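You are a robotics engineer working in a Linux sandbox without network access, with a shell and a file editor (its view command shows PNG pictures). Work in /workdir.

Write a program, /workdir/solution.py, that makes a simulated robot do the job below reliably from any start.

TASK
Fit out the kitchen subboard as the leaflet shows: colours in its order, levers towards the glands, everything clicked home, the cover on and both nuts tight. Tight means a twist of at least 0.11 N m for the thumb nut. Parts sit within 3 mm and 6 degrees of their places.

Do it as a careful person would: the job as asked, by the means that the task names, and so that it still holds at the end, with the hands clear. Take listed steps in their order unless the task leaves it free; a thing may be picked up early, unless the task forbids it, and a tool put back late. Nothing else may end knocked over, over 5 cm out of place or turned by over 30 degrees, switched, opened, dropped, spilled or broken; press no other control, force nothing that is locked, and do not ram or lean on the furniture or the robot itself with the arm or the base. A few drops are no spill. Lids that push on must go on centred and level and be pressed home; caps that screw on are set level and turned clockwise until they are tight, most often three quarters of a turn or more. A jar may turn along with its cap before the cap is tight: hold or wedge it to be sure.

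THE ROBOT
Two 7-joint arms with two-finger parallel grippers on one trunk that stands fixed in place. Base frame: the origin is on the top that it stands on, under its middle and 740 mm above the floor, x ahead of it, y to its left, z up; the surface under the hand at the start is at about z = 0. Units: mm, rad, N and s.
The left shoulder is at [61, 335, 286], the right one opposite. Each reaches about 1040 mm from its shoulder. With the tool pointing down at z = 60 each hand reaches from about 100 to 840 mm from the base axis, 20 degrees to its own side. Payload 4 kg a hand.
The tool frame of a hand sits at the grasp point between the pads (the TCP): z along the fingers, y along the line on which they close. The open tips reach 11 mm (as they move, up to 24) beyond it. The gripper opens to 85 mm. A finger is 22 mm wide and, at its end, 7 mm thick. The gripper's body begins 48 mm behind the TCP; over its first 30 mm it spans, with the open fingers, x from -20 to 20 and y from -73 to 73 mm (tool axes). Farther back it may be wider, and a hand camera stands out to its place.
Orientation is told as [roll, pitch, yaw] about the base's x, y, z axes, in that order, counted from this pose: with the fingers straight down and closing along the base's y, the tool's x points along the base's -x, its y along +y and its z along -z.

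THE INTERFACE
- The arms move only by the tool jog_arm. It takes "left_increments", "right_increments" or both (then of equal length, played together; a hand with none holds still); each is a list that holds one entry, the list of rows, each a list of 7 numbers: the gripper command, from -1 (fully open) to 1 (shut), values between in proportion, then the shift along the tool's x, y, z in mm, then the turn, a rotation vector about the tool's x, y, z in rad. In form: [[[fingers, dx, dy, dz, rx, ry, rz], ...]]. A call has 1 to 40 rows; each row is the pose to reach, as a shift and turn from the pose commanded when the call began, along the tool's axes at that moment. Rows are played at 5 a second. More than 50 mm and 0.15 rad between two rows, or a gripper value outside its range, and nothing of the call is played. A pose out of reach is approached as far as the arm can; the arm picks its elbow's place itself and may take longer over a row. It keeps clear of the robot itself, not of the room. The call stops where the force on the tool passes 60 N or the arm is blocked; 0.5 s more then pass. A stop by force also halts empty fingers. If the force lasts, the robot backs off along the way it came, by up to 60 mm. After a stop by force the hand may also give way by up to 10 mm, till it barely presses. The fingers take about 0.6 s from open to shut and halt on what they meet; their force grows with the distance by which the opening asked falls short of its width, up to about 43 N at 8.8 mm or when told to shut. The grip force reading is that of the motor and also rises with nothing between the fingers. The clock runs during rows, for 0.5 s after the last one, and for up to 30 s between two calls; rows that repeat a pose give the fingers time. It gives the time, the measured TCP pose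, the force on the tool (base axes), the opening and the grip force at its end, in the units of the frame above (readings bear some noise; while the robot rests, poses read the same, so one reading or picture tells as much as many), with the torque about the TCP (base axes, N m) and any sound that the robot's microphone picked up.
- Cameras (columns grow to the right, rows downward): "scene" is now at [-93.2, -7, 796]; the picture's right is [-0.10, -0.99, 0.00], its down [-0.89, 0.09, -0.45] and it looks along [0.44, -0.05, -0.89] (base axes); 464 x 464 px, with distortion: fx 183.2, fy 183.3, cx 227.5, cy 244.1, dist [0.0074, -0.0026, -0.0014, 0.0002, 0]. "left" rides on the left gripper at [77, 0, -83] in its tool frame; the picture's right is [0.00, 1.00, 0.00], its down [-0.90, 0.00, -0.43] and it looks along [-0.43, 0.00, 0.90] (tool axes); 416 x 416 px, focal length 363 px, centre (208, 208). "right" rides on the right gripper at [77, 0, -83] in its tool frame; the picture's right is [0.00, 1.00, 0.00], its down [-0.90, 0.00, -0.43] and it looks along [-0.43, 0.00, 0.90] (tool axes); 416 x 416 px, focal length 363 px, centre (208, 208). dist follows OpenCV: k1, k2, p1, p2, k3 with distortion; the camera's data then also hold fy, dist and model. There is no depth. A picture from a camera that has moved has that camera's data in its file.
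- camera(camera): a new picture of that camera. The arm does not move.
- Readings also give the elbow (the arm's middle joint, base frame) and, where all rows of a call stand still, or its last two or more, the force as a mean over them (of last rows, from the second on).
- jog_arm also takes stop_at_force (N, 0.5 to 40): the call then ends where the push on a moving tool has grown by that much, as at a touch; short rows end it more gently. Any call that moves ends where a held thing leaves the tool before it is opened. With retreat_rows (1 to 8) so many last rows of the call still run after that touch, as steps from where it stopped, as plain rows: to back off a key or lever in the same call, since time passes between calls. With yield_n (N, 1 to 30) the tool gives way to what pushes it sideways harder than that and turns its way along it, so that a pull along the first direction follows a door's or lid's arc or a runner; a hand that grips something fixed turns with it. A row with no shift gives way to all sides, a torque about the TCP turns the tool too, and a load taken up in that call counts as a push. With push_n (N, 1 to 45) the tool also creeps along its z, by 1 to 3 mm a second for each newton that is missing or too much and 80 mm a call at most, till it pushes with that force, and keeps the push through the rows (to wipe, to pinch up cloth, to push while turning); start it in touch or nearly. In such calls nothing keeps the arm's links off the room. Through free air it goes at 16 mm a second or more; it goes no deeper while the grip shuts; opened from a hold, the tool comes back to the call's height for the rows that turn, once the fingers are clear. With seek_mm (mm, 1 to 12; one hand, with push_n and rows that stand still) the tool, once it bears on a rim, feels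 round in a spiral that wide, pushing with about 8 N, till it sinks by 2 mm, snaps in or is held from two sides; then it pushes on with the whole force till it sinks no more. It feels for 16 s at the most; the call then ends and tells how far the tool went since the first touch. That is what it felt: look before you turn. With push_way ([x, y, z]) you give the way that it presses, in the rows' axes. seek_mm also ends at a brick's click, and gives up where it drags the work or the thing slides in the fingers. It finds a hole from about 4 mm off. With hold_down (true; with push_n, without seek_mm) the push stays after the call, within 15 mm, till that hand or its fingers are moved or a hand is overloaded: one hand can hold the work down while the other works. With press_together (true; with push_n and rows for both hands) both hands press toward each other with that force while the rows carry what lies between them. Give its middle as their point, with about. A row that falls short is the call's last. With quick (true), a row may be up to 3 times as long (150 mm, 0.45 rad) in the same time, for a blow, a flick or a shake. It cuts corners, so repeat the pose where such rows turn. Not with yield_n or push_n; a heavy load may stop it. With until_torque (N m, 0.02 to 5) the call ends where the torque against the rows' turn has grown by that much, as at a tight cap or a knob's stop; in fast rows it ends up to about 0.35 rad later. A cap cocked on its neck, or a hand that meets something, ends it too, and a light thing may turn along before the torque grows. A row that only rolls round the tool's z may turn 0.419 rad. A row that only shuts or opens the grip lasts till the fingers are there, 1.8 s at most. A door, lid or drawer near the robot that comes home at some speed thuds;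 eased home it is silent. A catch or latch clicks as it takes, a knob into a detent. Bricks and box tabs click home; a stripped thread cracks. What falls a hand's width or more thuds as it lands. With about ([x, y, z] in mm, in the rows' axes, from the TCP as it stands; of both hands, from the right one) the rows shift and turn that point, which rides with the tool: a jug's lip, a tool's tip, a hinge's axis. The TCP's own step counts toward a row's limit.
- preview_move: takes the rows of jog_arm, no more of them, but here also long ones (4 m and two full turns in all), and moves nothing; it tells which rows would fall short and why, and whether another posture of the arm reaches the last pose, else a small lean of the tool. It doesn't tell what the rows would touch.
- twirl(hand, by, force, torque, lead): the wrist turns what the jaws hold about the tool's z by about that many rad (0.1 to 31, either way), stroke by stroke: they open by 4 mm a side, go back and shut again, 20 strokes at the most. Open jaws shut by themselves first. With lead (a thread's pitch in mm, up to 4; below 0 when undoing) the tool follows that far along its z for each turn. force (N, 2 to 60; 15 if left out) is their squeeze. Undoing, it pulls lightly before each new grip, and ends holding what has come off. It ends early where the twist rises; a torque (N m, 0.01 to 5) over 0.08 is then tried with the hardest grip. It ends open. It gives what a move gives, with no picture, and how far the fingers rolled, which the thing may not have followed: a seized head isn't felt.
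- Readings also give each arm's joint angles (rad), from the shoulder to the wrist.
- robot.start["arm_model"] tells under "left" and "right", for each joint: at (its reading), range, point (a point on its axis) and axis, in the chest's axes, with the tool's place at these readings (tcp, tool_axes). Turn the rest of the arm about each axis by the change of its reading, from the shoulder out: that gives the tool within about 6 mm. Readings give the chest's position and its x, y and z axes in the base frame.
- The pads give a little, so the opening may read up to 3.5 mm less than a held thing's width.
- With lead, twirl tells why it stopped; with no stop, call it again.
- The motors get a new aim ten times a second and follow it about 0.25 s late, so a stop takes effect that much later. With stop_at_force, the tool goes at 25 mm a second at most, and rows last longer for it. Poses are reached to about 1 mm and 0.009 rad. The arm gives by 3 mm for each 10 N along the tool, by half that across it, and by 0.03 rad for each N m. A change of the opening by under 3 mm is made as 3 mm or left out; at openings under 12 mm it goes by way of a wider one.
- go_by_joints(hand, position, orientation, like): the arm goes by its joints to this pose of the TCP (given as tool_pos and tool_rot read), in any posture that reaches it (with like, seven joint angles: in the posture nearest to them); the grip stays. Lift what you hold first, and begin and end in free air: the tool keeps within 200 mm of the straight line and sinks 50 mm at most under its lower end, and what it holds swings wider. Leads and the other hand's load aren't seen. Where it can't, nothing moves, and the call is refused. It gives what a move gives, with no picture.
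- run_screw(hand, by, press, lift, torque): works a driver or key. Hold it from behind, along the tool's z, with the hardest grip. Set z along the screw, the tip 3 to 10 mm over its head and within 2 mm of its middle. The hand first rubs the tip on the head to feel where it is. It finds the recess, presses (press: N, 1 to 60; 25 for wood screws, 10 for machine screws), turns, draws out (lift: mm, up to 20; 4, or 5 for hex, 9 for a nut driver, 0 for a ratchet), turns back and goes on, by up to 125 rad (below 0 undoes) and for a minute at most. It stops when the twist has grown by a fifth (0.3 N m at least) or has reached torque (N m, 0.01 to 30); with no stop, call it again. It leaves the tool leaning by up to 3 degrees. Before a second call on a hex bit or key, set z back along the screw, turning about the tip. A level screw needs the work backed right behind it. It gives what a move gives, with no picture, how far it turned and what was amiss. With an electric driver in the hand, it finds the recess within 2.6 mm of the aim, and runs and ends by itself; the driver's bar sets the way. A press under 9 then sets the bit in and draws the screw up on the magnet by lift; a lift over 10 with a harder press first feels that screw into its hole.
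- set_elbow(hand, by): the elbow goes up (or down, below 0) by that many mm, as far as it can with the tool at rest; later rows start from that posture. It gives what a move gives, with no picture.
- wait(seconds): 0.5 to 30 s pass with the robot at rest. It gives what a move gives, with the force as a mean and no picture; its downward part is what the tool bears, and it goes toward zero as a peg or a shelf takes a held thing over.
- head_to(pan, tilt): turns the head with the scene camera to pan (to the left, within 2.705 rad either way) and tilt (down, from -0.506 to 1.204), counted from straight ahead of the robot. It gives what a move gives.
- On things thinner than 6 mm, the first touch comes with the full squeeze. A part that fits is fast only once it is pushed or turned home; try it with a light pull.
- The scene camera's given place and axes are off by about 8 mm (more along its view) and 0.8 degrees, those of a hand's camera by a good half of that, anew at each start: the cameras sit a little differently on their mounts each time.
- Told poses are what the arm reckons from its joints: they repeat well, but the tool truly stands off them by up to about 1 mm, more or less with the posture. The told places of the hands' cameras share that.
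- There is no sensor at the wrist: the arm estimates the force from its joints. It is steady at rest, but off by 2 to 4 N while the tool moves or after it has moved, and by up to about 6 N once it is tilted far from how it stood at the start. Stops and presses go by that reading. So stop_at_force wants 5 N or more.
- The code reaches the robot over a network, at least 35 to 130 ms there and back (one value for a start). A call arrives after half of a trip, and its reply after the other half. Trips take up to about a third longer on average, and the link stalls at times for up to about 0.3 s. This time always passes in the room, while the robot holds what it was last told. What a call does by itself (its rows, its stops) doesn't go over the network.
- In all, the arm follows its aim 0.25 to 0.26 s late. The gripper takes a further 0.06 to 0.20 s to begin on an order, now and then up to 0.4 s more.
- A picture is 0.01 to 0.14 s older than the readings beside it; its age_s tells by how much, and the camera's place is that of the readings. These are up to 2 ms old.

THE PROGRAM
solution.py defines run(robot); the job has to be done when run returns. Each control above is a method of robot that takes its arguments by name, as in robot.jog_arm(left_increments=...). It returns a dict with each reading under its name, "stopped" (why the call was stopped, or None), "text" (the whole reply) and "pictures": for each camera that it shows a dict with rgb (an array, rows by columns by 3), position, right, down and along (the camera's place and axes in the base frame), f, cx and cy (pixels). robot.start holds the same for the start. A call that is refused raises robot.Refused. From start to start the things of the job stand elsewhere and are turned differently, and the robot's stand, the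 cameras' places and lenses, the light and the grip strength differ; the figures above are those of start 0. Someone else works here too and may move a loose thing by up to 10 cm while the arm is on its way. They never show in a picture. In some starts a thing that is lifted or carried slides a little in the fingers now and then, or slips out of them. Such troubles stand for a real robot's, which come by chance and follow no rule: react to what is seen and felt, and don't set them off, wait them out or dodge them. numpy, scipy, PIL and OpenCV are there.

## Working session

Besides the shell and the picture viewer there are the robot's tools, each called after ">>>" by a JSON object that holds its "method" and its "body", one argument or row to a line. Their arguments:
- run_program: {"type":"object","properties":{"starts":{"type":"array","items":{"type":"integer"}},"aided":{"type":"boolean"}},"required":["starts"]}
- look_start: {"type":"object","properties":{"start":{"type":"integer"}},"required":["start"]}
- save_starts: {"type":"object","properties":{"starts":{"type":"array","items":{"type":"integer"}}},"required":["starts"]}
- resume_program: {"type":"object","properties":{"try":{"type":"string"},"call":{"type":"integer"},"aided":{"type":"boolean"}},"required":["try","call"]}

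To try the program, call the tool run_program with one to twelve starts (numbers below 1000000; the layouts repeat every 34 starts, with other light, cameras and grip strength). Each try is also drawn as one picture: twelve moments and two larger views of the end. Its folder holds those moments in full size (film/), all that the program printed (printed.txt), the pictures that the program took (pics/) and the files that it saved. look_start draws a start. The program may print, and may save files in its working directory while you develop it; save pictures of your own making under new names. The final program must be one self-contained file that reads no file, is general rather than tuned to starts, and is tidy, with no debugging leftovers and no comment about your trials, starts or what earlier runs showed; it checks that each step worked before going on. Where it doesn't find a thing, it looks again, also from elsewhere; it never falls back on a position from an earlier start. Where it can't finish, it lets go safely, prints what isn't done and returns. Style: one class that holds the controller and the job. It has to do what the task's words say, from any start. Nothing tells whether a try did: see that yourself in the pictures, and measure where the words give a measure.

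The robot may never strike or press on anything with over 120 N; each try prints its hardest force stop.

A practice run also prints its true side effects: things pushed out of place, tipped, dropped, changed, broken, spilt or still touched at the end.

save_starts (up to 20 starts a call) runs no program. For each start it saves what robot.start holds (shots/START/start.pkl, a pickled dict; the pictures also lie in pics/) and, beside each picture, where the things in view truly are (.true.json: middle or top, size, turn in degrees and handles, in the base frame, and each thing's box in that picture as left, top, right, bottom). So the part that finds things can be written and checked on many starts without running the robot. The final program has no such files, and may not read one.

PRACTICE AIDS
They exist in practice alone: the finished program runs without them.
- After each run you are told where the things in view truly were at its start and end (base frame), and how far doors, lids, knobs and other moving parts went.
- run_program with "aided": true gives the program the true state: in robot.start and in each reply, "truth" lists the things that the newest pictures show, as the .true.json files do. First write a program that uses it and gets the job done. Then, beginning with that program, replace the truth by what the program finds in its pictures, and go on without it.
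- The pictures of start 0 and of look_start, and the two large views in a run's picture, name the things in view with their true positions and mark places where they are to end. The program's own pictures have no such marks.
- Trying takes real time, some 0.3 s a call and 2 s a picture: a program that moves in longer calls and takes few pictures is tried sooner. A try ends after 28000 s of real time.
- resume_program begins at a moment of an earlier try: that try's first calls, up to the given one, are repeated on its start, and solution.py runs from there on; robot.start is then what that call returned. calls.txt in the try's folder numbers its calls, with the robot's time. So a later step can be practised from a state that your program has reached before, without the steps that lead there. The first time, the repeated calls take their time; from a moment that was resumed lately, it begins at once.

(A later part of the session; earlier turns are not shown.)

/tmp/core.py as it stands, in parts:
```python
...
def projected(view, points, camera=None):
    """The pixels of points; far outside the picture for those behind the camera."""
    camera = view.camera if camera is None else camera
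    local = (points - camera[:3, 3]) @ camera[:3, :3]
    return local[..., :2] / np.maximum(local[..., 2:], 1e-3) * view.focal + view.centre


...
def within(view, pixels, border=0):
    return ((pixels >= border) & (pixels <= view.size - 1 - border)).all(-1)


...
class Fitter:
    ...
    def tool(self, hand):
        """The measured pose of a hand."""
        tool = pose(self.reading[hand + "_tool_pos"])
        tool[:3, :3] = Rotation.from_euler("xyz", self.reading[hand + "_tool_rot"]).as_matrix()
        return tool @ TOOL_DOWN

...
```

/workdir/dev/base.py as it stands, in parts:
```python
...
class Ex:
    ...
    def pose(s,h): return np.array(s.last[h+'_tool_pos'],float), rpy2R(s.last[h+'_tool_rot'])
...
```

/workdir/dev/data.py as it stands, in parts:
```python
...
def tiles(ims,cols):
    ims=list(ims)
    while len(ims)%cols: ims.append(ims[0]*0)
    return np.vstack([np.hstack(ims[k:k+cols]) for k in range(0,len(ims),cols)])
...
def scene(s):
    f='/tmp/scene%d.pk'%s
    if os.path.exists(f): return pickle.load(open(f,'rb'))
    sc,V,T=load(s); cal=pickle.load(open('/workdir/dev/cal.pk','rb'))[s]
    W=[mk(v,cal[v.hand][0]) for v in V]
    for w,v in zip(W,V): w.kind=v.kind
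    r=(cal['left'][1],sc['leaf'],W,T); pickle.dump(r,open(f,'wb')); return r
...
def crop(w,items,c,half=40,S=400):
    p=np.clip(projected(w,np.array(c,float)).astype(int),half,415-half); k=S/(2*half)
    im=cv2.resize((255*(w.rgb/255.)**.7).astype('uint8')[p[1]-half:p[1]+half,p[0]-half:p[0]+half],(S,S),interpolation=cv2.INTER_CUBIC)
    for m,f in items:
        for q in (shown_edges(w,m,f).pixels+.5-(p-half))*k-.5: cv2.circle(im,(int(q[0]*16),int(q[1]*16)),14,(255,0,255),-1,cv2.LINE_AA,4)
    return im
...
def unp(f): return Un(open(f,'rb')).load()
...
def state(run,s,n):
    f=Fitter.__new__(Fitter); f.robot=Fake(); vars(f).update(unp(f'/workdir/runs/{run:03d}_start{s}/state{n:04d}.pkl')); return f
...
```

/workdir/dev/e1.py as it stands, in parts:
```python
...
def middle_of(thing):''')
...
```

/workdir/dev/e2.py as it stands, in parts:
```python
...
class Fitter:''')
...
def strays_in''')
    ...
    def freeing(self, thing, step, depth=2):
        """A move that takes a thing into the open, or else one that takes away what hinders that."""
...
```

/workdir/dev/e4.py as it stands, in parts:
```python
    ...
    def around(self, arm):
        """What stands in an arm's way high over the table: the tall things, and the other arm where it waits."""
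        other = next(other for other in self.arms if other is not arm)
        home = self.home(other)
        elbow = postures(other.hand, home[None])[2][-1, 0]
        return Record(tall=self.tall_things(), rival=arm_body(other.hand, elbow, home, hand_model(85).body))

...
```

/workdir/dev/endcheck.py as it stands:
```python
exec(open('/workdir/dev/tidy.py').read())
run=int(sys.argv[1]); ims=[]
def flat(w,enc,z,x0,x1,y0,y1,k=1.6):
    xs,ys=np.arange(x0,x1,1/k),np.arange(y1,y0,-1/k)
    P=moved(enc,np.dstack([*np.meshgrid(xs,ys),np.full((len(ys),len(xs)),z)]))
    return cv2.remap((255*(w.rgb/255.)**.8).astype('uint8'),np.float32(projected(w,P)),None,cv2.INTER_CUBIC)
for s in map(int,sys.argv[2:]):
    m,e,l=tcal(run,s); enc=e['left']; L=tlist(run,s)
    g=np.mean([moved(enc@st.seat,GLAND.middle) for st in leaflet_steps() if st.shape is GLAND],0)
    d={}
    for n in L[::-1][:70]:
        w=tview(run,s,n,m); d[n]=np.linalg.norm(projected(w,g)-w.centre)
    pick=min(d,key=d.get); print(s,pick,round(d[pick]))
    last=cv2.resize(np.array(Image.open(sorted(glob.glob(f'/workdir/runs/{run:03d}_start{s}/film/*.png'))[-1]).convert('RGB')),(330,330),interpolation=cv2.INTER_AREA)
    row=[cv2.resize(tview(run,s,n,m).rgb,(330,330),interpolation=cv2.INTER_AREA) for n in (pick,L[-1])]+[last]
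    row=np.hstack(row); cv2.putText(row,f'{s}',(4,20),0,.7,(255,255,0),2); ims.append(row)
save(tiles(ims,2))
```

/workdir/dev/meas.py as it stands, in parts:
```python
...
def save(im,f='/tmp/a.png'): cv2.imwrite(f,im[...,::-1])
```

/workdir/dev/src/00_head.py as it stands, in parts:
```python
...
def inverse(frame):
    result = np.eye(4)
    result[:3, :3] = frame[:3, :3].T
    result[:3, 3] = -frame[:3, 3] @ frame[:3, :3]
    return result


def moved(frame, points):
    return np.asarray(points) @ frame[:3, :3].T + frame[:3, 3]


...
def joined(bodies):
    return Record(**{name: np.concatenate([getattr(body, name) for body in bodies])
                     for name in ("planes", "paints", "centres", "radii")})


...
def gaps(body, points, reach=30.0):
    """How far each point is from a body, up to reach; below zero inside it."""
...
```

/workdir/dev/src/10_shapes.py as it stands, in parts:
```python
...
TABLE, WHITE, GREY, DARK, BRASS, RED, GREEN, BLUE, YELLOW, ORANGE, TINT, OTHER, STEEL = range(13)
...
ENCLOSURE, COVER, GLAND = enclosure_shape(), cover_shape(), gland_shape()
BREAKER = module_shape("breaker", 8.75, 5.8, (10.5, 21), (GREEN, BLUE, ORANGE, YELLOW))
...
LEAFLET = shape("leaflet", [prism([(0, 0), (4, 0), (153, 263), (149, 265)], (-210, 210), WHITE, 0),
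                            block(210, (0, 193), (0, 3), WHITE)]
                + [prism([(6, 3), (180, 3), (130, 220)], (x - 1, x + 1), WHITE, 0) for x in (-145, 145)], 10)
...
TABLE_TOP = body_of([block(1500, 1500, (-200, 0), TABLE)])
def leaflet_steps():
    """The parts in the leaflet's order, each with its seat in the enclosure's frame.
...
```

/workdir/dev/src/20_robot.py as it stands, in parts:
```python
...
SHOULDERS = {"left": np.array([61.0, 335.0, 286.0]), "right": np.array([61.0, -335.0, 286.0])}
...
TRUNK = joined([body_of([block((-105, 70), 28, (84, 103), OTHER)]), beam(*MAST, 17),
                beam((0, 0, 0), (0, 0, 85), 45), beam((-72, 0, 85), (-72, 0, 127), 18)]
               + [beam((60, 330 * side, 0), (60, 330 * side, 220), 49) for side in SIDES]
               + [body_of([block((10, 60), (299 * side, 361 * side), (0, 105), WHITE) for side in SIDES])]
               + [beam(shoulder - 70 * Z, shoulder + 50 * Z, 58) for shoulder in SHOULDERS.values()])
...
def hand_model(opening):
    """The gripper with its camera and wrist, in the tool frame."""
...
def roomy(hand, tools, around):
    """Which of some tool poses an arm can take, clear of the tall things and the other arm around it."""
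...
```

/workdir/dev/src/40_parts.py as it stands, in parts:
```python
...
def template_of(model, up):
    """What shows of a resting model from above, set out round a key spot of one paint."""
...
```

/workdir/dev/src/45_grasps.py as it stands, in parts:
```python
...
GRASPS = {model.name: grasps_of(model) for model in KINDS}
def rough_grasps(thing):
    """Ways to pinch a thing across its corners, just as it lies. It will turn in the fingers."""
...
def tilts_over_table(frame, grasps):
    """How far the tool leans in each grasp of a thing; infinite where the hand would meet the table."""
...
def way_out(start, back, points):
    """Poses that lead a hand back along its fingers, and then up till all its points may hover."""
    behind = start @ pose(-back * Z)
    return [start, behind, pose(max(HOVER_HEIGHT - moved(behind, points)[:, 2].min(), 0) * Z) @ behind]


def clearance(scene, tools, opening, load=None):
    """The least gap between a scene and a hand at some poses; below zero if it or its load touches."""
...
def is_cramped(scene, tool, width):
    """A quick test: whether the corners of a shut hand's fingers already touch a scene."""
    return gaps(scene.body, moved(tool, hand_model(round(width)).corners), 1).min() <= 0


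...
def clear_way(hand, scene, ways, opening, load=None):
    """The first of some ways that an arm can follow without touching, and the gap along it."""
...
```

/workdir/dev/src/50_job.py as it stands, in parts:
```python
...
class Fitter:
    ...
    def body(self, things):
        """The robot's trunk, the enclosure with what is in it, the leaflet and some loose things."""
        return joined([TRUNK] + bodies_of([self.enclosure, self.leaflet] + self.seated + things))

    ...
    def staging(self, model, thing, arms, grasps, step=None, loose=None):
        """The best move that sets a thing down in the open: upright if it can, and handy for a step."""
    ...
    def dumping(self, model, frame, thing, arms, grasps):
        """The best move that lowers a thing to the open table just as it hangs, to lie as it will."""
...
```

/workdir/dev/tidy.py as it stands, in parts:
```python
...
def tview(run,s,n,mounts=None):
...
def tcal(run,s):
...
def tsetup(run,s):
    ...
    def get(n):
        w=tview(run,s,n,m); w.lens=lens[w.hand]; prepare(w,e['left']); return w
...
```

```bash
cd /workdir; export OMP_NUM_THREADS=1
ls runs/038_start525 runs/038_start525/film; ls runs/038_start525/pics | wc -l; cd dev; python3 endcheck.py 038 523 527 528 530 532 533 534; cp /tmp/a.png /tmp/e1.png; python3 endcheck2.py 038 523 527 528 530 532 533 534; cp /tmp/a.png /tmp/e2.png
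```

```text
runs/038_start525:
calls.txt
film
film.png
pics
printed.txt
solution.py

runs/038_start525/film:
00_0s.png
01_50s.png
02_130s.png
03_216s.png
04_352s.png
05_547s.png
06_763s.png
07_1050s.png
08_1340s.png
09_1669s.png
10_1999s.png
11_2453s.png
526
523 734 6
527 691 5
528 627 4
530 712 8
532 717 7
533 732 10
534 551 12
```

View /tmp/e1.png

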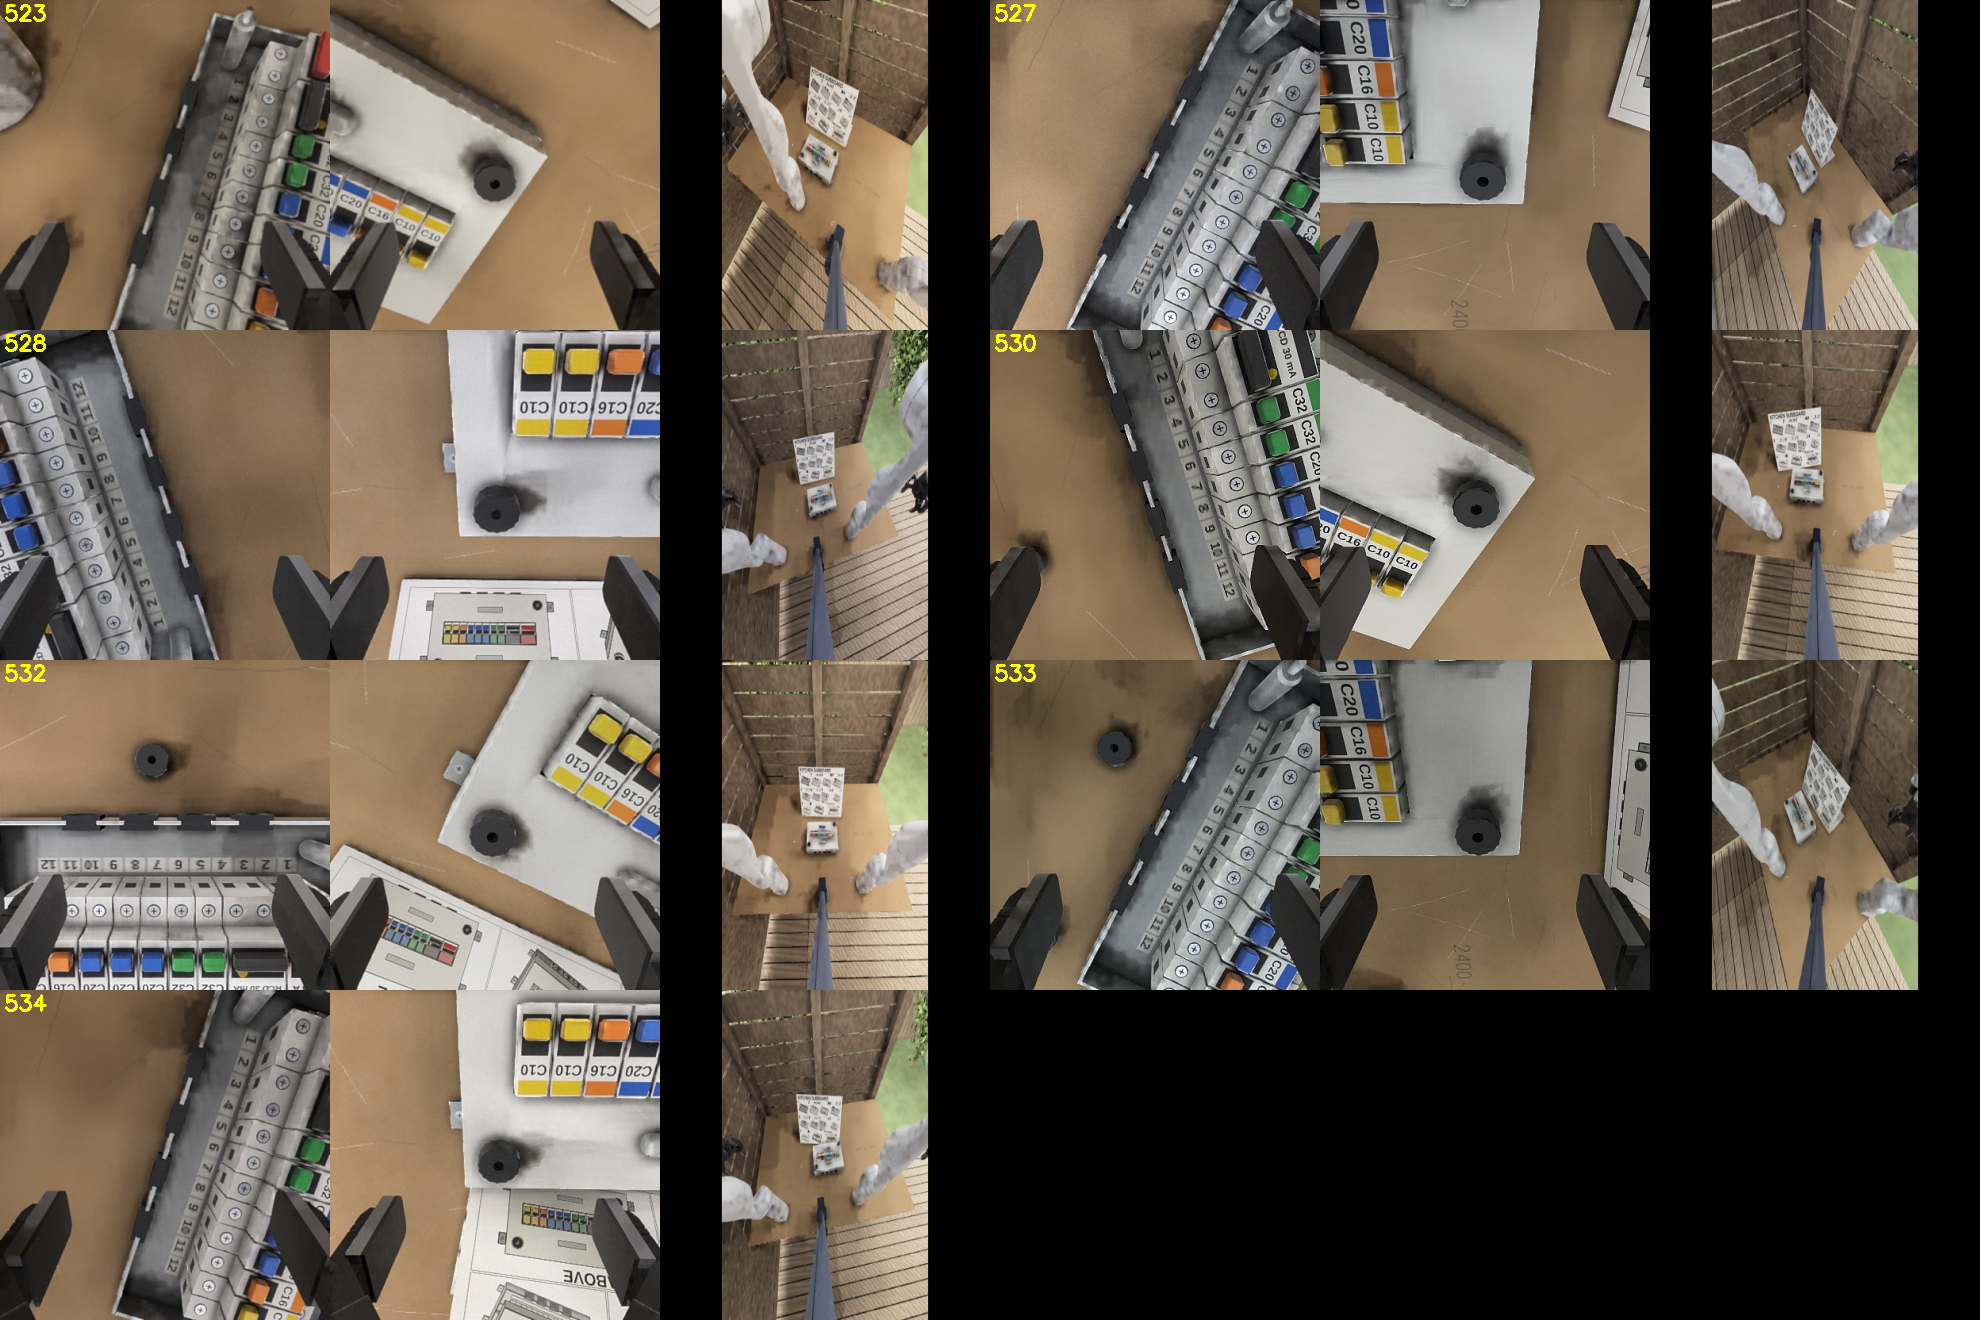

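View /tmp/e2.png

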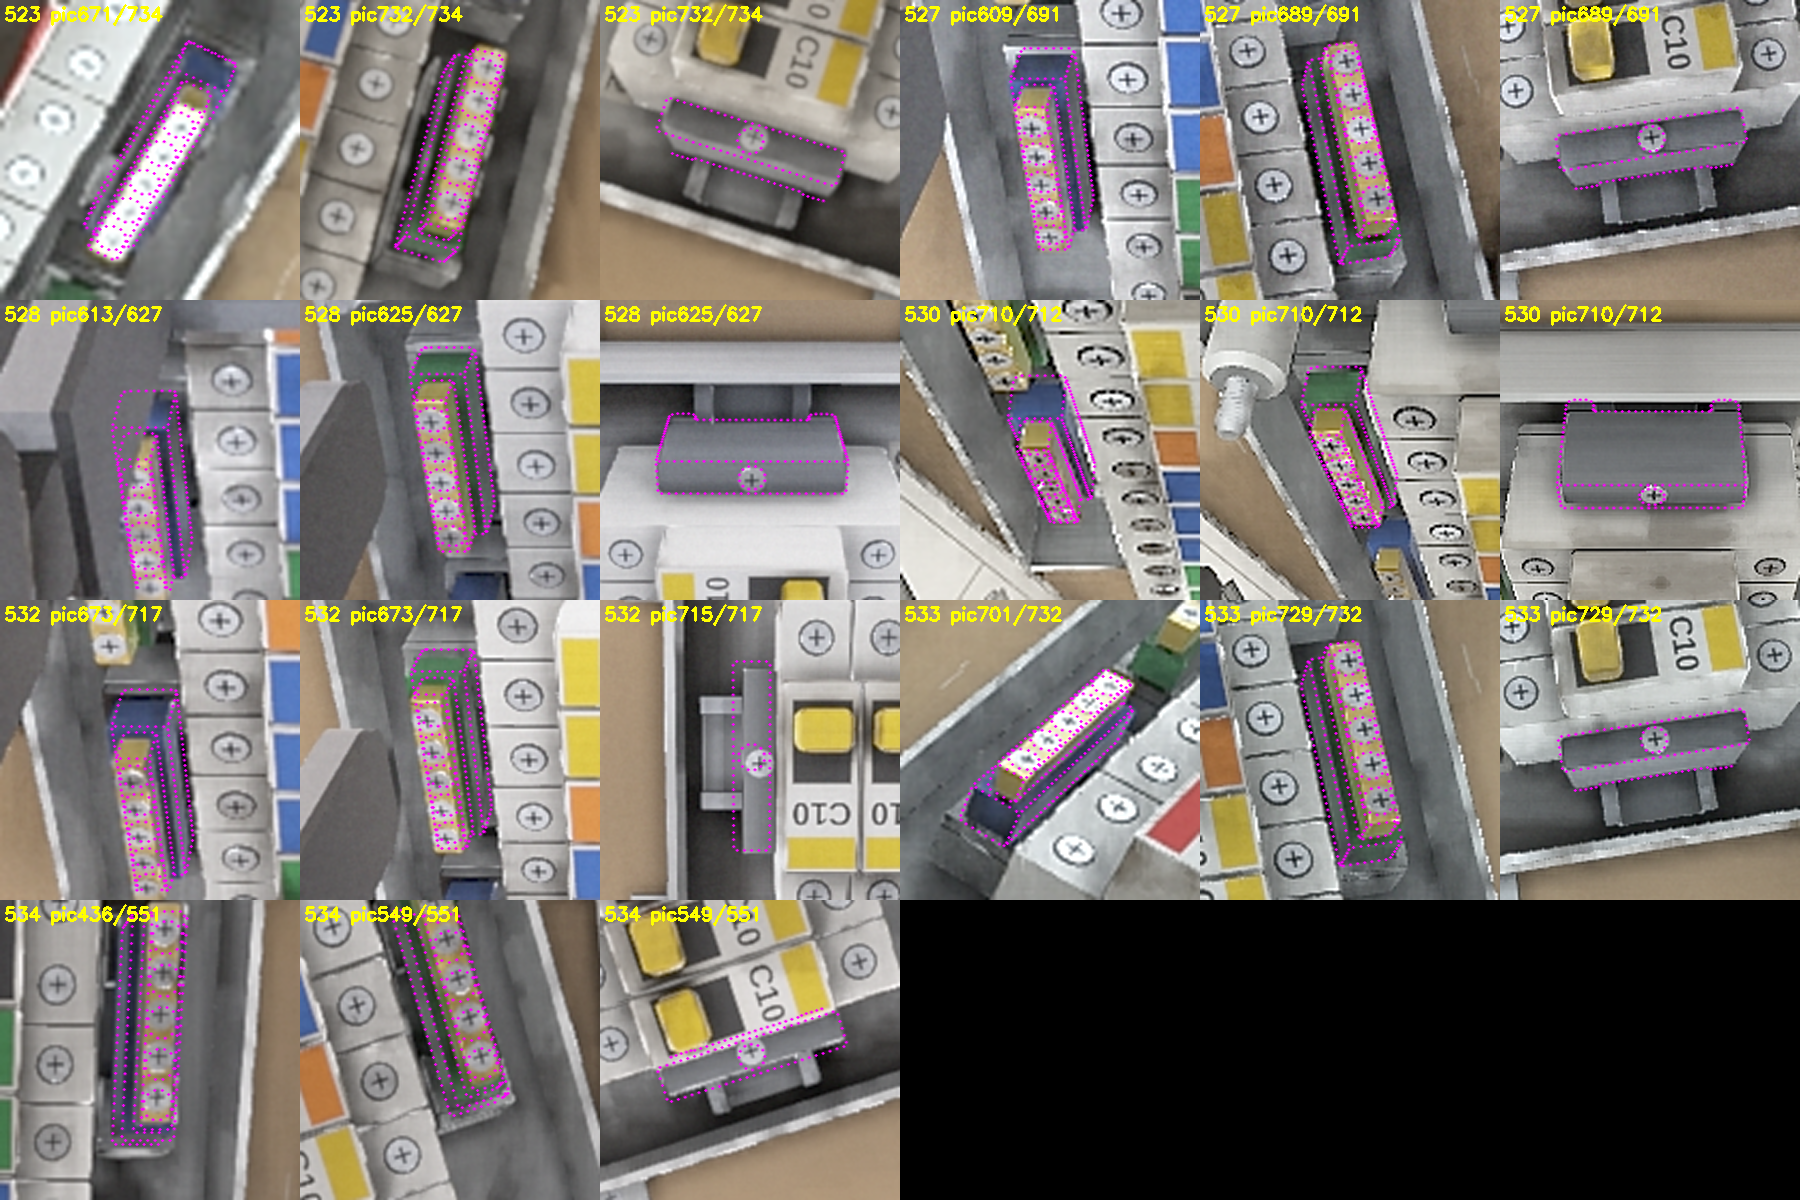

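View /workdir/runs/038_start525/film.png

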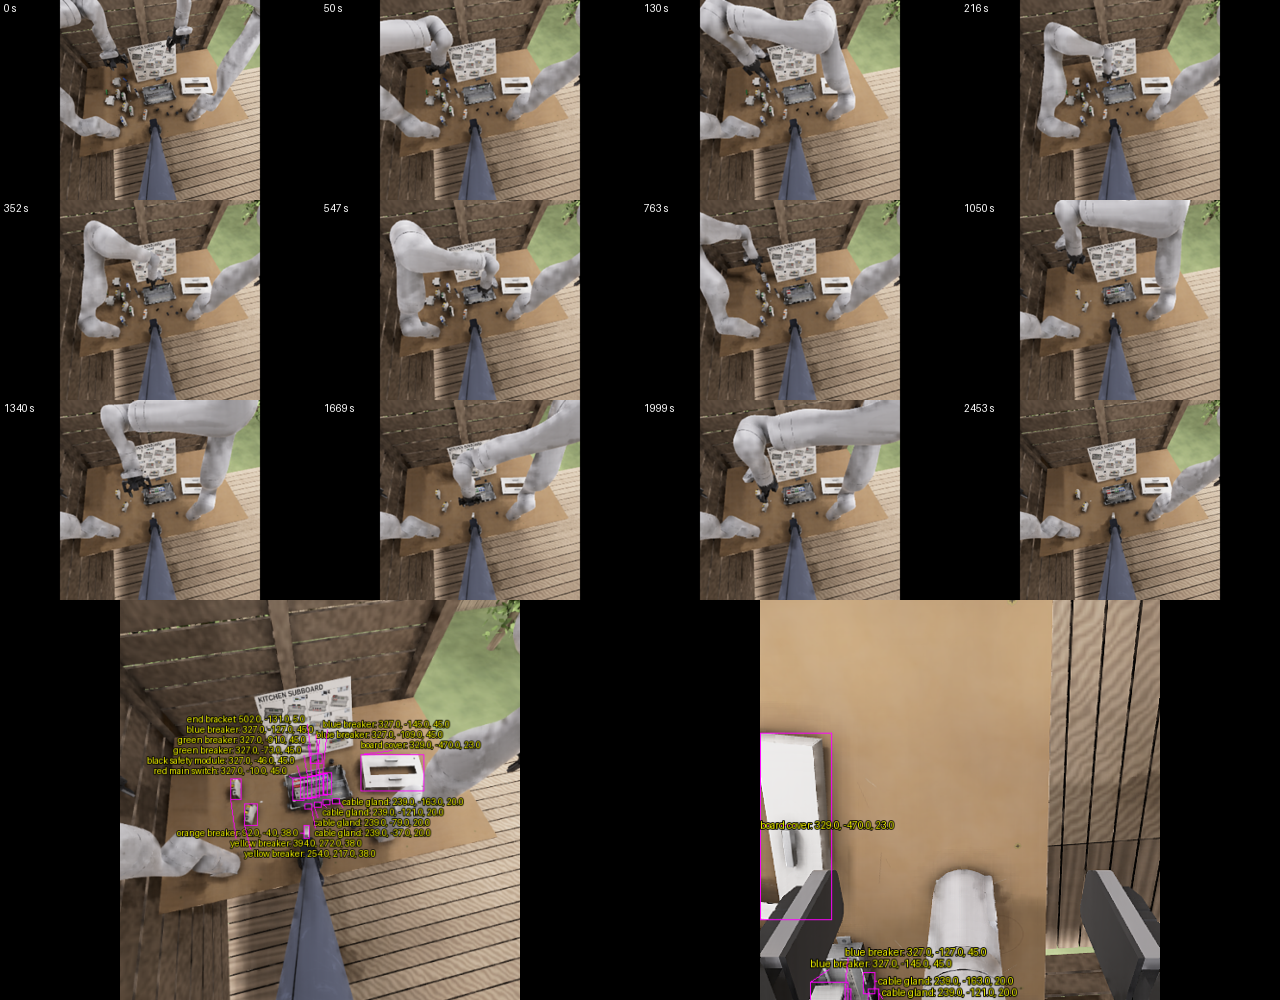

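```bash
cd /workdir; cat dev/tidy.py; cat dev/data.py | head -60; awk '$2>=860 && $2<=1130' runs/038_start525/calls.txt | awk '{printf "%s:%s:%s ", $1,int($2),substr($4,1,3)}'
```

```text
"""views from a run of the tidy build (pics + json only)"""
exec(open('/workdir/dev/data.py').read())
import re
from PIL import Image
def tview(run,s,n,mounts=None):
    f=[x for x in glob.glob(f'/workdir/runs/{run:03d}_start{s}/pics/{n:03d}_*.png') if 'scene' not in x][0]
    h=re.search(r'_(left|right)\.png',f)[1]
    p=json.load(open(f[:-3]+'json')); p['rgb']=np.array(Image.open(f).convert('RGB'))
    w=view_of(p); w.hand=h; w.file=n; w.tool=w.camera@inverse(NOMINAL_MOUNT)
    if mounts: w.camera=w.tool@mounts[h]
    w.colours=np.float32(w.rgb)@OPPONENTS.T
    w.robot=depth_map(w,joined([TRUNK,placed(w.tool,hand_model(85).fingers)]),3)
    return w
def tlist(run,s,h=''):
    return sorted(int(os.path.basename(f).split('_')[0]) for f in glob.glob(f'/workdir/runs/{run:03d}_start{s}/pics/*{h}.png') if 'scene' not in f and '000_' not in f[-14:-6].rjust(8)[:4] and not os.path.basename(f).startswith('000_'))
def tcal(run,s):
    c=f'/tmp/tcal{run}_{s}.pk'
    if os.path.exists(c): return pickle.load(open(c,'rb'))
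    f=sorted(glob.glob(f'/workdir/runs/{run:03d}_start{s}/pics/*_scene.png'))[-1]; p=json.load(open(f[:-3]+'json')); p['rgb']=np.array(Image.open(f).convert('RGB'))
    v=view_of(p); found=spot_enclosure(v)
    _,leaf,enc=max([(*spot_leaflet(v,way),way) for way in (found,found@turned(Z,math.pi))],key=lambda c:c[0])
    mounts={}; encs={}
    for h in SHOULDERS:
        V=[tview(run,s,n) for n in tlist(run,s,h)[:7]]
        first=calibrated(V,NOMINAL_MOUNT,enc); mounts[h],enc=calibrated(V,*first); encs[h]=enc
    r=(mounts,encs,leaf); pickle.dump(r,open(c,'wb')); return r
def tsetup(run,s):
    m,e,l=tcal(run,s); f=Fitter.__new__(Fitter); f.enclosure=Record(shape=ENCLOSURE,pose=e['left']); f.leaflet=Record(shape=LEAFLET,pose=l); f.seated=[]; f.loose=[]; f.last_seen=[]; f.glimpses=[]
    lens={}
    for h in m:
        t,g=table_looks([tview(run,s,n,m) for n in tlist(run,s,h)[:7]],e['left'],f.body([])); lens[h]=Record(table_tone=t,glare=g,dazzled=g>.6)
    def get(n):
        w=tview(run,s,n,m); w.lens=lens[w.hand]; prepare(w,e['left']); return w
    return f,get,lens
import pickle,glob,json,os,sys,time
for _f in sorted(glob.glob('/workdir/dev/src/*.py')): exec(compile(open(_f).read(),_f,'exec'),globals())
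np.set_printoptions(precision=2,suppress=True,linewidth=170)
STARTS=(1,2,5,6,8,9,10,12,13,15,17,18)
def load(s,run='013'):
    D=f'/workdir/runs/{run}_start{s}'; sc=pickle.load(open(D+'/scene.pkl','rb')); V=[];T={}
    for f in sorted(glob.glob(D+'/v*.pkl')):
        d=pickle.load(open(f,'rb')); (h,p),=d['pictures'].items()
        for t in d.get('truth',[]): T[(t['name'],tuple(t['centre']))]=t
        V.append(Record(hand=h,pic=p,reading=d,kind=f[-7:-4],file=f))
    return sc,V,list(T.values())
def save(im,f='/tmp/a.png'): cv2.imwrite(f,np.ascontiguousarray(im[...,::-1]))
def tiles(ims,cols):
    ims=list(ims)
    while len(ims)%cols: ims.append(ims[0]*0)
    return np.vstack([np.hstack(ims[k:k+cols]) for k in range(0,len(ims),cols)])
def tool_of(r,h):
    tool=pose(r[h+'_tool_pos']);tool[:3,:3]=Rotation.from_euler('xyz',r[h+'_tool_rot']).as_matrix();return tool@TOOL_DOWN
def mk(v,mount=None,bias=np.zeros(3)):
    w=view_of(v.pic); w.tool=pose(bias)@tool_of(v.reading,v.hand); w.hand=v.hand; w.file=v.file
    w.mount=inverse(w.tool)@w.camera if mount is None else mount
    w.camera=w.tool@w.mount; w.colours=np.float32(w.rgb)@OPPONENTS.T
    bodies=[TRUNK]
    for h in SHOULDERS:
        t=tool_of(v.reading,h); hm=hand_model(round(min(85,v.reading[h+'_gripper_width'])))
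        el=np.array(v.reading[h+'_elbow']); wr=t[:3,3]-HAND_LENGTH*t[:3,2]
        bodies+=[beam(SHOULDERS[h],el,55),beam(el,wr,50),placed(t,hm.fingers if h==v.hand else hm.body)]
    w.robot=depth_map(w,joined(bodies),3)
    return w
def drawn(view,items,S=2,world=None):
    im=cv2.resize((255*(view.rgb/255.)**.8).astype('uint8'),None,fx=S,fy=S,interpolation=cv2.INTER_CUBIC)
    for m,f,*c in items:
        for p in (shown_edges(view,m,f,world).pixels+.5)*S-.5: cv2.circle(im,(int(p[0]*16),int(p[1]*16)),12,c[0] if c else (255,0,255),-1,cv2.LINE_AA,4)
    return im
NAMES={'cable gland':(GLAND,None),'board cover':(COVER,None),'red main switch':(MODULE,RED),'black safety module':(MODULE,DARK),'green breaker':(BREAKER,GREEN),'blue breaker':(BREAKER,BLUE),'orange breaker':(BREAKER,ORANGE),'yellow breaker':(BREAKER,YELLOW),'end bracket':(BRACKET,None),'blue neutral bar':(BAR,BLUE),'green earth bar':(BAR,GREEN),'thumb nut':(NUT,None)}
def scene(s):
    f='/tmp/scene%d.pk'%s
    if os.path.exists(f): return pickle.load(open(f,'rb'))
    sc,V,T=load(s); cal=pickle.load(open('/workdir/dev/cal.pk','rb'))[s]
    W=[mk(v,cal[v.hand][0]) for v in V]
    for w,v in zip(W,V): w.kind=v.kind
    r=(cal['left'][1],sc['leaf'],W,T); pickle.dump(r,open(f,'wb')); return r
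BYNAME={m.name:m for m in KINDS}
def crop(w,items,c,half=40,S=400):
    p=np.clip(projected(w,np.array(c,float)).astype(int),half,415-half); k=S/(2*half)
    im=cv2.resize((255*(w.rgb/255.)**.7).astype('uint8')[p[1]-half:p[1]+half,p[0]-half:p[0]+half],(S,S),interpolation=cv2.INTER_CUBIC)
    for m,f in items:
        for q in (shown_edges(w,m,f).pixels+.5-(p-half))*k-.5: cv2.circle(im,(int(q[0]*16),int(q[1]*16)),14,(255,0,255),-1,cv2.LINE_AA,4)
    return im
def bestviews(W,c,n,world=None):
    c=np.array(c,float); return sorted([w for w in W if in_sight(w,c[None],world)[0] and within(w,projected(w,c),25)],key=lambda w:math.dist(w.camera[:3,3],c))[:n]
STATICS = [ENCLOSURE, LEAFLET, *KINDS, *TEMPLATES]
class Un(pickle.Unpickler):
    def persistent_load(self, k): return STATICS[k]
def unp(f): return Un(open(f,'rb')).load()
def vload(run,s,n,lens=True):
    """view from a Dbg run; .d = the saved dict"""
    d=unp(f'/workdir/runs/{run:03d}_start{s}/v{n:04d}.pkl'); (h,p),=d['pictures'].items()
    w=mk(Record(hand=h,pic=p,reading=d,file=n),d['mount']); w.d=d
    if lens: w.lens=lens_of(run,s,h)
366:861:jog 367:864:jog 368:866:jog 369:866:cam 370:868:jog 371:871:go_ 372:871:cam 373:876:jog 374:876:cam 375:878:jog 376:879:jog 377:882:jog 378:884:jog 379:885:jog 380:886:jog 381:887:jog 382:889:jog 383:890:jog 384:890:cam 385:895:go_ 386:895:cam 387:898:jog 388:901:jog 389:903:jog 390:903:cam 391:906:jog 392:908:go_ 393:908:cam 394:914:jog 395:914:cam 396:915:jog 397:916:jog 398:918:jog 399:920:jog 400:923:jog 401:925:jog 402:926:jog 403:927:jog 404:928:jog 405:930:jog 406:931:jog 407:931:cam 408:937:go_ 409:937:cam 410:940:jog 411:943:jog 412:945:jog 413:945:cam 414:947:jog 415:951:go_ 416:951:cam 417:957:jog 418:957:cam 419:958:jog 420:959:jog 421:961:jog 422:963:jog 423:966:jog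 424:967:jog 425:968:jog 426:969:jog 427:970:jog 428:972:jog 429:972:cam 430:983:go_ 431:984:cam 432:986:jog 433:989:jog 434:991:jog 435:991:cam 436:993:jog 437:996:go_ 438:996:cam 439:1001:jog 440:1002:cam 441:1003:jog 442:1005:jog 443:1007:jog 444:1010:jog 445:1011:jog 446:1012:jog 447:1014:jog 448:1015:jog 449:1016:cam 450:1021:go_ 451:1021:cam 452:1024:jog 453:1027:jog 454:1029:jog 455:1029:cam 456:1032:jog 457:1034:go_ 458:1036:wai 459:1038:jog 460:1039:go_ 461:1040:cam 462:1044:go_ 463:1044:cam 464:1049:go_ 465:1049:cam 466:1058:go_ 467:1058:cam 468:1060:go_ 469:1060:cam 470:1072:go_ 471:1072:cam 472:1078:go_ 473:1083:go_ 474:1083:cam 475:1089:go_ 476:1089:cam 477:1121:go_ 478:1121:cam 479:1125:go_ 480:1125:cam 481:1129:go_ 482:1129:cam 
```

```bash
cd /workdir/dev; export OMP_NUM_THREADS=1; ls -t ../runs/038_start525/pics | head -0; cat > t_mast.py <<'E'
exec(open('/workdir/dev/tidy.py').read())
calls=[l.split() for l in open('/workdir/runs/038_start525/calls.txt') if l[0].isdigit()]
cams=[int(c[0]) for c in calls if c[3]=='camera']
files=sorted({int(os.path.basename(f).split('_')[0]) for f in glob.glob('/workdir/runs/038_start525/pics/*.png')})[1:]
print(len(cams),len(files))
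pic=dict(zip(cams,files)); m,e,l=tcal(38,525)
ims=[]
for c in [451,455]+[c for c in cams if c>455][:22]:
    w=tview(38,525,pic[c],m); print(c,pic[c],w.hand,w.tool[:3,3].round(), projected(w,np.array([92.,-4,38])).round())
    if c<456 or within(w,projected(w,np.array([92.,-4,38])),20): 
        im=w.rgb.copy(); cv2.putText(im,str(c),(4,20),0,.7,(255,255,0),2); ims.append(im)
save(tiles(ims[:8],4))
E
python3 t_mast.py
```

```text
260 260
451 499 right [143.  55. 126.] [168. 310.]
455 503 right [143.  54.  73.] [154. 387.]
461 509 right [316. -42. 327.] [ 24. 229.]
463 511 right [188.  98. 327.] [183. 275.]
465 514 right [403. 166. 333.] [ 53. 482.]
467 516 right [ 82.   2. 219.] [224. 179.]
469 518 right [136. -59. 198.] [186. 187.]
471 520 right [ 41. -90. 198.] [185. 216.]
474 523 right [136.  41. 198.] [224. 180.]
476 525 right [ 83. -20. 219.] [186. 187.]
478 528 right [189. -16. 326.] [281. 213.]
480 530 right [138. -99. 332.] [126. 266.]
482 532 right [266.  41. 333.] [250. 375.]
484 534 right [ 84.  -9. 219.] [212. 217.]
486 536 right [114. -49. 212.] [218. 202.]
488 538 right [182.   1. 198.] [216. 209.]
490 540 right [ 81.  51. 211.] [202. 208.]
492 542 right [166.  50. 198.] [211. 211.]
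494 545 right [188.  98. 327.] [183. 275.]
496 547 right [189. -43. 327.] [114. 175.]
498 549 right [222.  40. 327.] [248. 270.]
500 551 right [ 86.  -9. 219.] [204. 177.]
502 553 right [ 94. -90. 198.] [179. 201.]
504 555 right [136.  41. 198.] [224. 181.]
```

View /tmp/a.png

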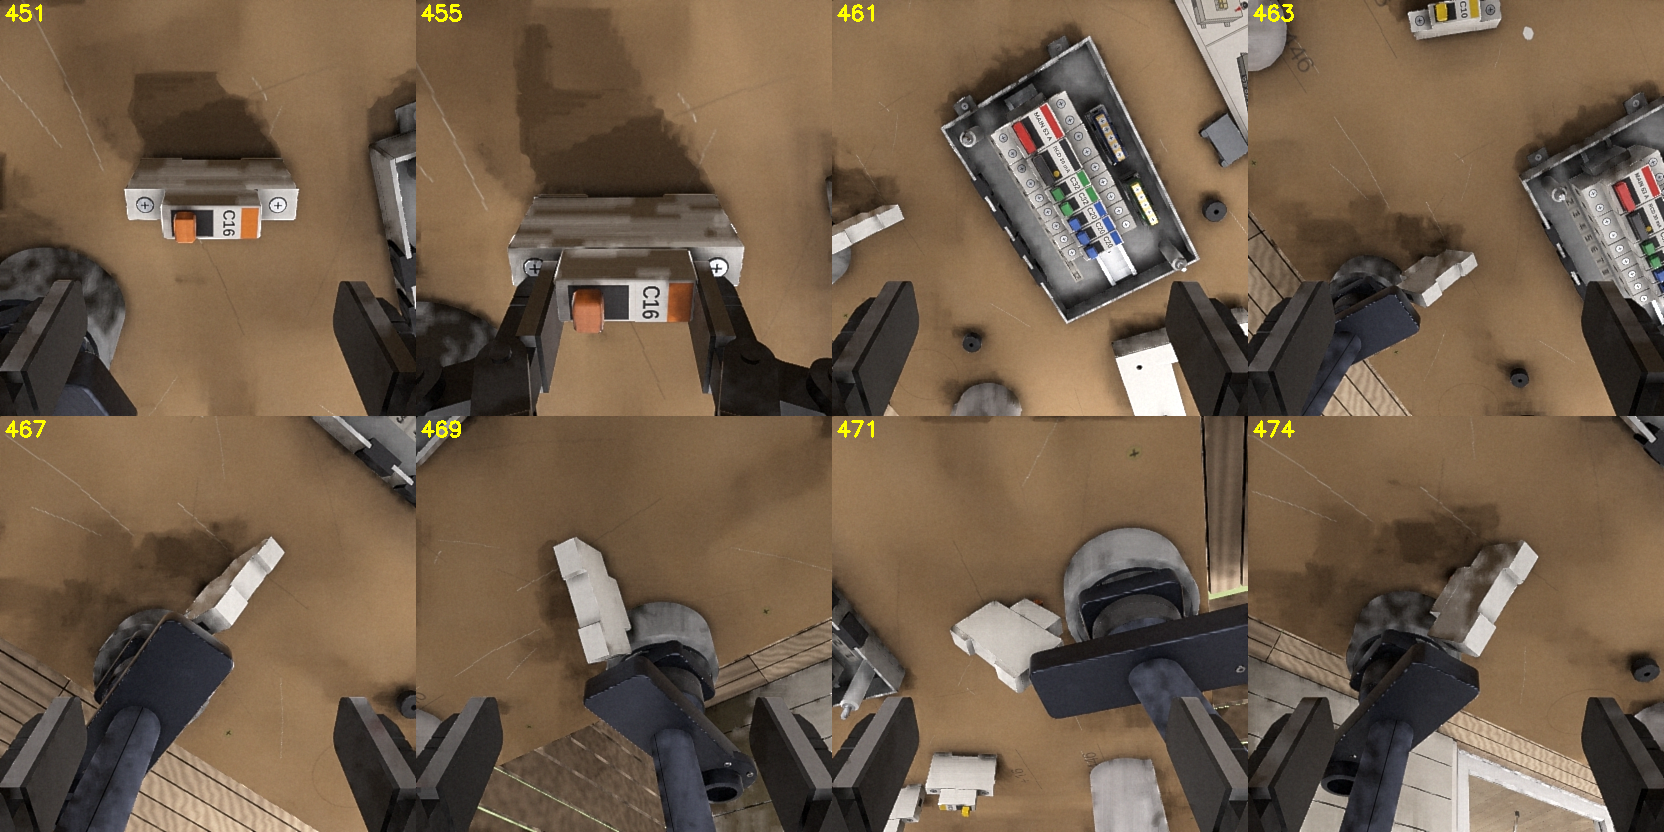

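```bash
cd /workdir/dev; export OMP_NUM_THREADS=1; ls ../runs/*/state*.pkl 2>/dev/null | wc -l; cat > t_mast.py <<'E'
exec(open('/workdir/dev/tidy.py').read())
calls=[l.split() for l in open('/workdir/runs/038_start525/calls.txt') if l[0].isdigit()]
cams=[int(c[0]) for c in calls if c[3]=='camera']
files=sorted({int(os.path.basename(f).split('_')[0]) for f in glob.glob('/workdir/runs/038_start525/pics/*.png')})[1:]
pic=dict(zip(cams,files)); f,get,lens=tsetup(38,525)
steps=leaflet_steps()
f.seated=[Record(shape=s.shape,tint=s.tint,pose=f.enclosure.pose@s.seat,step=s) for s in steps[:13]]; f.steps=steps[13:]
V=[get(pic[c]) for c in (467,469,471,474,476)]
t=time.time(); S=strays_in(V,np.array([92.,-4,45]),f.steps[0],joined([f.body([]),TABLE_TOP])); print(time.time()-t)
for s in S[:3]: print(round(s.score,2),middle_of(s),s.pose[2,:3])
pickle.dump(S[0].pose,open('/workdir/dev/mast525.pk','wb'))
save(tiles([crop(w,[(BREAKER,S[0].pose)],middle_of(S[0]),100) for w in V[:4]],4))
E
python3 t_mast.py
```

```text
2153
53.27435374259949
0.33 [91.87 -2.93 37.82] [-0.    0.71 -0.7 ]
0.27 [91.86 -2.92 37.82] [ 0.   -0.71 -0.7 ]
0.21 [92.09 -1.74 37.33] [-0.03  0.71 -0.7 ]
```

View /tmp/a.png

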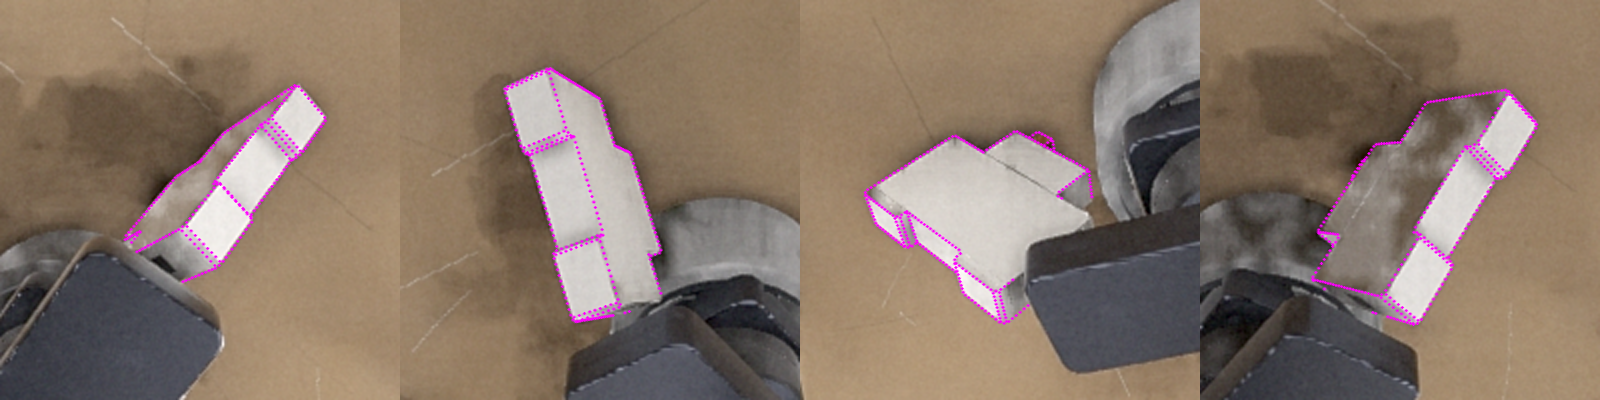

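```bash
cd /workdir/dev; export OMP_NUM_THREADS=1; sed -n 60,90p data.py; cat > t_mast2.py <<'E'
exec(open('/workdir/dev/tidy.py').read())
import collections
def setup525():
    f=state(35,417,51) if False else None
    d=unp('/workdir/runs/035_start417/state0051.pkl'); f=Fitter.__new__(Fitter); vars(f).update(d)
    m,e,l=tcal(38,525); f.enclosure=Record(shape=ENCLOSURE,pose=e['left']); f.leaflet=Record(shape=LEAFLET,pose=l)
    steps=leaflet_steps()
    f.seated=[Record(shape=s.shape,tint=s.tint,pose=f.enclosure.pose@s.seat,step=s) for s in steps[:13]]; f.steps=steps[13:]
    f.loose=[]
    return f
def stray(model,frame,tint=None): return Record(shape=model,tint=tint,template=template_of(model,frame[2,:3]),pose=frame,score=.4,inspected=True,stray=True)
if __name__=='__main__' and sys.argv[0].endswith('t_mast2.py'):
    f=setup525(); th=stray(BREAKER,pickle.load(open('mast525.pk','rb')),ORANGE); f.loose=[th]
    t=time.time(); mv=f.freeing(th,f.steps[0]); print(mv and (mv.arm.hand,mv.width,mv.rough,mv.cost,mv.put.frame[:3,3],mv.put.frame[2,:3]),time.time()-t)
    sc=f.scene([]); G=GRASPS['breaker']; tl=tilts_over_table(th.pose,G); C=collections.Counter()
    for k in np.nonzero(np.isfinite(tl))[0][::5]:
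        tool=th.pose@G.poses[k]; w=G.widths[k]
        if clearance(sc,[tool],w)<=0: C['hand']+=1; continue
        for h in SHOULDERS:
            if not roomy(h,tool[None],sc.around[h])[0]: C['arm']+=1; continue
            load=moved(inverse(G.poses[k]),BREAKER.outline); pts=np.vstack([hand_model(round(w)).sparse,load])
            a=clear_way(h,sc,(way_out(pose(6*Z)@tool,b,pts) for b in (0,45,110)),w,load)[0]
            b=clear_way(h,sc,(way_out(tool,b,hand_model(round(w)).sparse) for b in (45,110)),w+7.5)[0]
            C['loaded' if a else 'noloaded','empty' if b else 'noempty']+=1
    print(C, 'load gap to trunk',gaps(TRUNK,moved(th.pose,BREAKER.outline)).min(), gaps(TRUNK,moved(pose(6*Z)@th.pose,BREAKER.outline)).min())
E
python3 t_mast2.py
```

```text
    if lens: w.lens=lens_of(run,s,h)
    return w
@lru_cache(None)
def lens_of(run,s,h):
    W=[w for w in (vload(run,s,n,False) for n in vlist(run,s)[:14]) if w.hand==h] or [vload(run,s,vlist(run,s)[0],False)]
    t,g=table_looks(W,W[0].d["enc"].pose,of_view(W[0]).body([])); return Record(table_tone=t,dazzled=g>.6,glare=g)
def vlist(run,s): return [int(f[-8:-4]) for f in sorted(glob.glob(f'/workdir/runs/{run:03d}_start{s}/v*.pkl'))]
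class Fake:
    class Refused(Exception): pass
def state(run,s,n):
    f=Fitter.__new__(Fitter); f.robot=Fake(); vars(f).update(unp(f'/workdir/runs/{run:03d}_start{s}/state{n:04d}.pkl')); return f
def of_view(w):
    f=Fitter.__new__(Fitter); f.enclosure,f.leaflet,f.loose,f.seated,f.last_seen=w.d['enc'],w.d['leaf'],w.d['loose'],w.d['seated'],[]; return f
def r1(v, n=1): return np.round(np.array(v, float), n).tolist()
def told(t):
    m = middle_of(t); return f"{name_of(t)}@{r1(m)} yaw{math.degrees(math.atan2(t.pose[1,0],t.pose[0,0])):.0f} up{r1(t.pose[2,:3],0)} s{getattr(t,'score',0):.2f}"
None 106.31841826438904
Counter({'hand': 1300, ('noloaded', 'empty'): 470, ('loaded', 'empty'): 451, 'arm': 245, ('noloaded', 'noempty'): 20, ('loaded', 'noempty'): 8}) load gap to trunk 4.399117785330105 0.554457536017054
```

```bash
cd /workdir/dev; export OMP_NUM_THREADS=1; cat > t_mast3.py <<'E'
exec(open('/workdir/dev/t_mast2.py').read())
f=setup525(); th=stray(BREAKER,pickle.load(open('mast525.pk','rb')),ORANGE); f.loose=[th]
_access=access; C=collections.Counter()
def access(hand,scene,model,frame,grasp,width,step=None):
    r=_access(hand,scene,model,frame,grasp,width,step); C['take' if frame is th.pose else 'put',bool(r)]+=1; return r
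_tr=Fitter.transfer
def tr(self,*a,**k):
    C.clear(); t=time.time(); r=_tr(self,*a,**k)
    if a[2]: print('transfer',len(a[4].costs),'goals',len(a[5]),a[5][0][2,:3],dict(C),bool(r),round(time.time()-t,1))
    return r
Fitter.transfer=tr
f.staging(BREAKER,th,f.arms,GRASPS['breaker'],f.steps[0])
R=rough_grasps(th); print('rough',len(R.costs)); f.dumping(BREAKER,th.pose,th,f.arms,R)
sc=f.scene([],rough=True)
for name,G in (('rough',R),('exact',GRASPS['breaker'])):
    tl=tilts_over_table(th.pose,G); order=[k for k in np.argsort(G.costs) if not is_cramped(sc,th.pose@G.poses[k],G.widths[k]+7.5)]
    t=time.time(); ok=[(n,round(G.costs[k],1),int(G.widths[k]),round(math.degrees(tl[k]))) for n,k in enumerate(order[:3000]) if np.isfinite(tl[k]) and any(_access(h,sc,BREAKER,th.pose,G.poses[k],G.widths[k]) for h in SHOULDERS)]
    print(name,len(order),np.isfinite(tl[order[:400]]).sum(),len(ok),ok[:8],time.time()-t)
E
python3 t_mast3.py
```

```text
transfer 33894 goals 80 [0. 0. 1.] {} False 0.0
transfer 33894 goals 146 [0. 0. 1.] {} False 0.0
transfer 33894 goals 80 [1. 0. 0.] {} False 0.1
transfer 33894 goals 146 [1. 0. 0.] {} False 0.1
transfer 33894 goals 80 [-1.  0.  0.] {} False 0.1
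transfer 33894 goals 146 [-1.  0.  0.] {} False 0.1
transfer 33894 goals 80 [-0.  1.  0.] {('take', False): 1450} False 20.3
transfer 33894 goals 146 [-0.  1.  0.] {('take', False): 1450} False 25.6
transfer 33894 goals 80 [-0. -1.  0.] {} False 0.0
transfer 33894 goals 146 [-0. -1.  0.] {} False 0.0
rough 4770
transfer 400 goals 80 [-0.    0.71 -0.7 ] {('take', False): 444} False 8.7
rough 1498 400 0 [] 29.33733057975769
exact 4712 319 1019 [(0, np.float64(2.2), 18, 46), (1, np.float64(2.2), 18, 46), (3, np.float64(2.3), 18, 49), (4, np.float64(2.3), 18, 43), (5, np.float64(2.3), 18, 43), (6, np.float64(2.3), 18, 46), (8, np.float64(2.4), 18, 49), (10, np.float64(2.4), 18, 43)] 39.04113578796387
```

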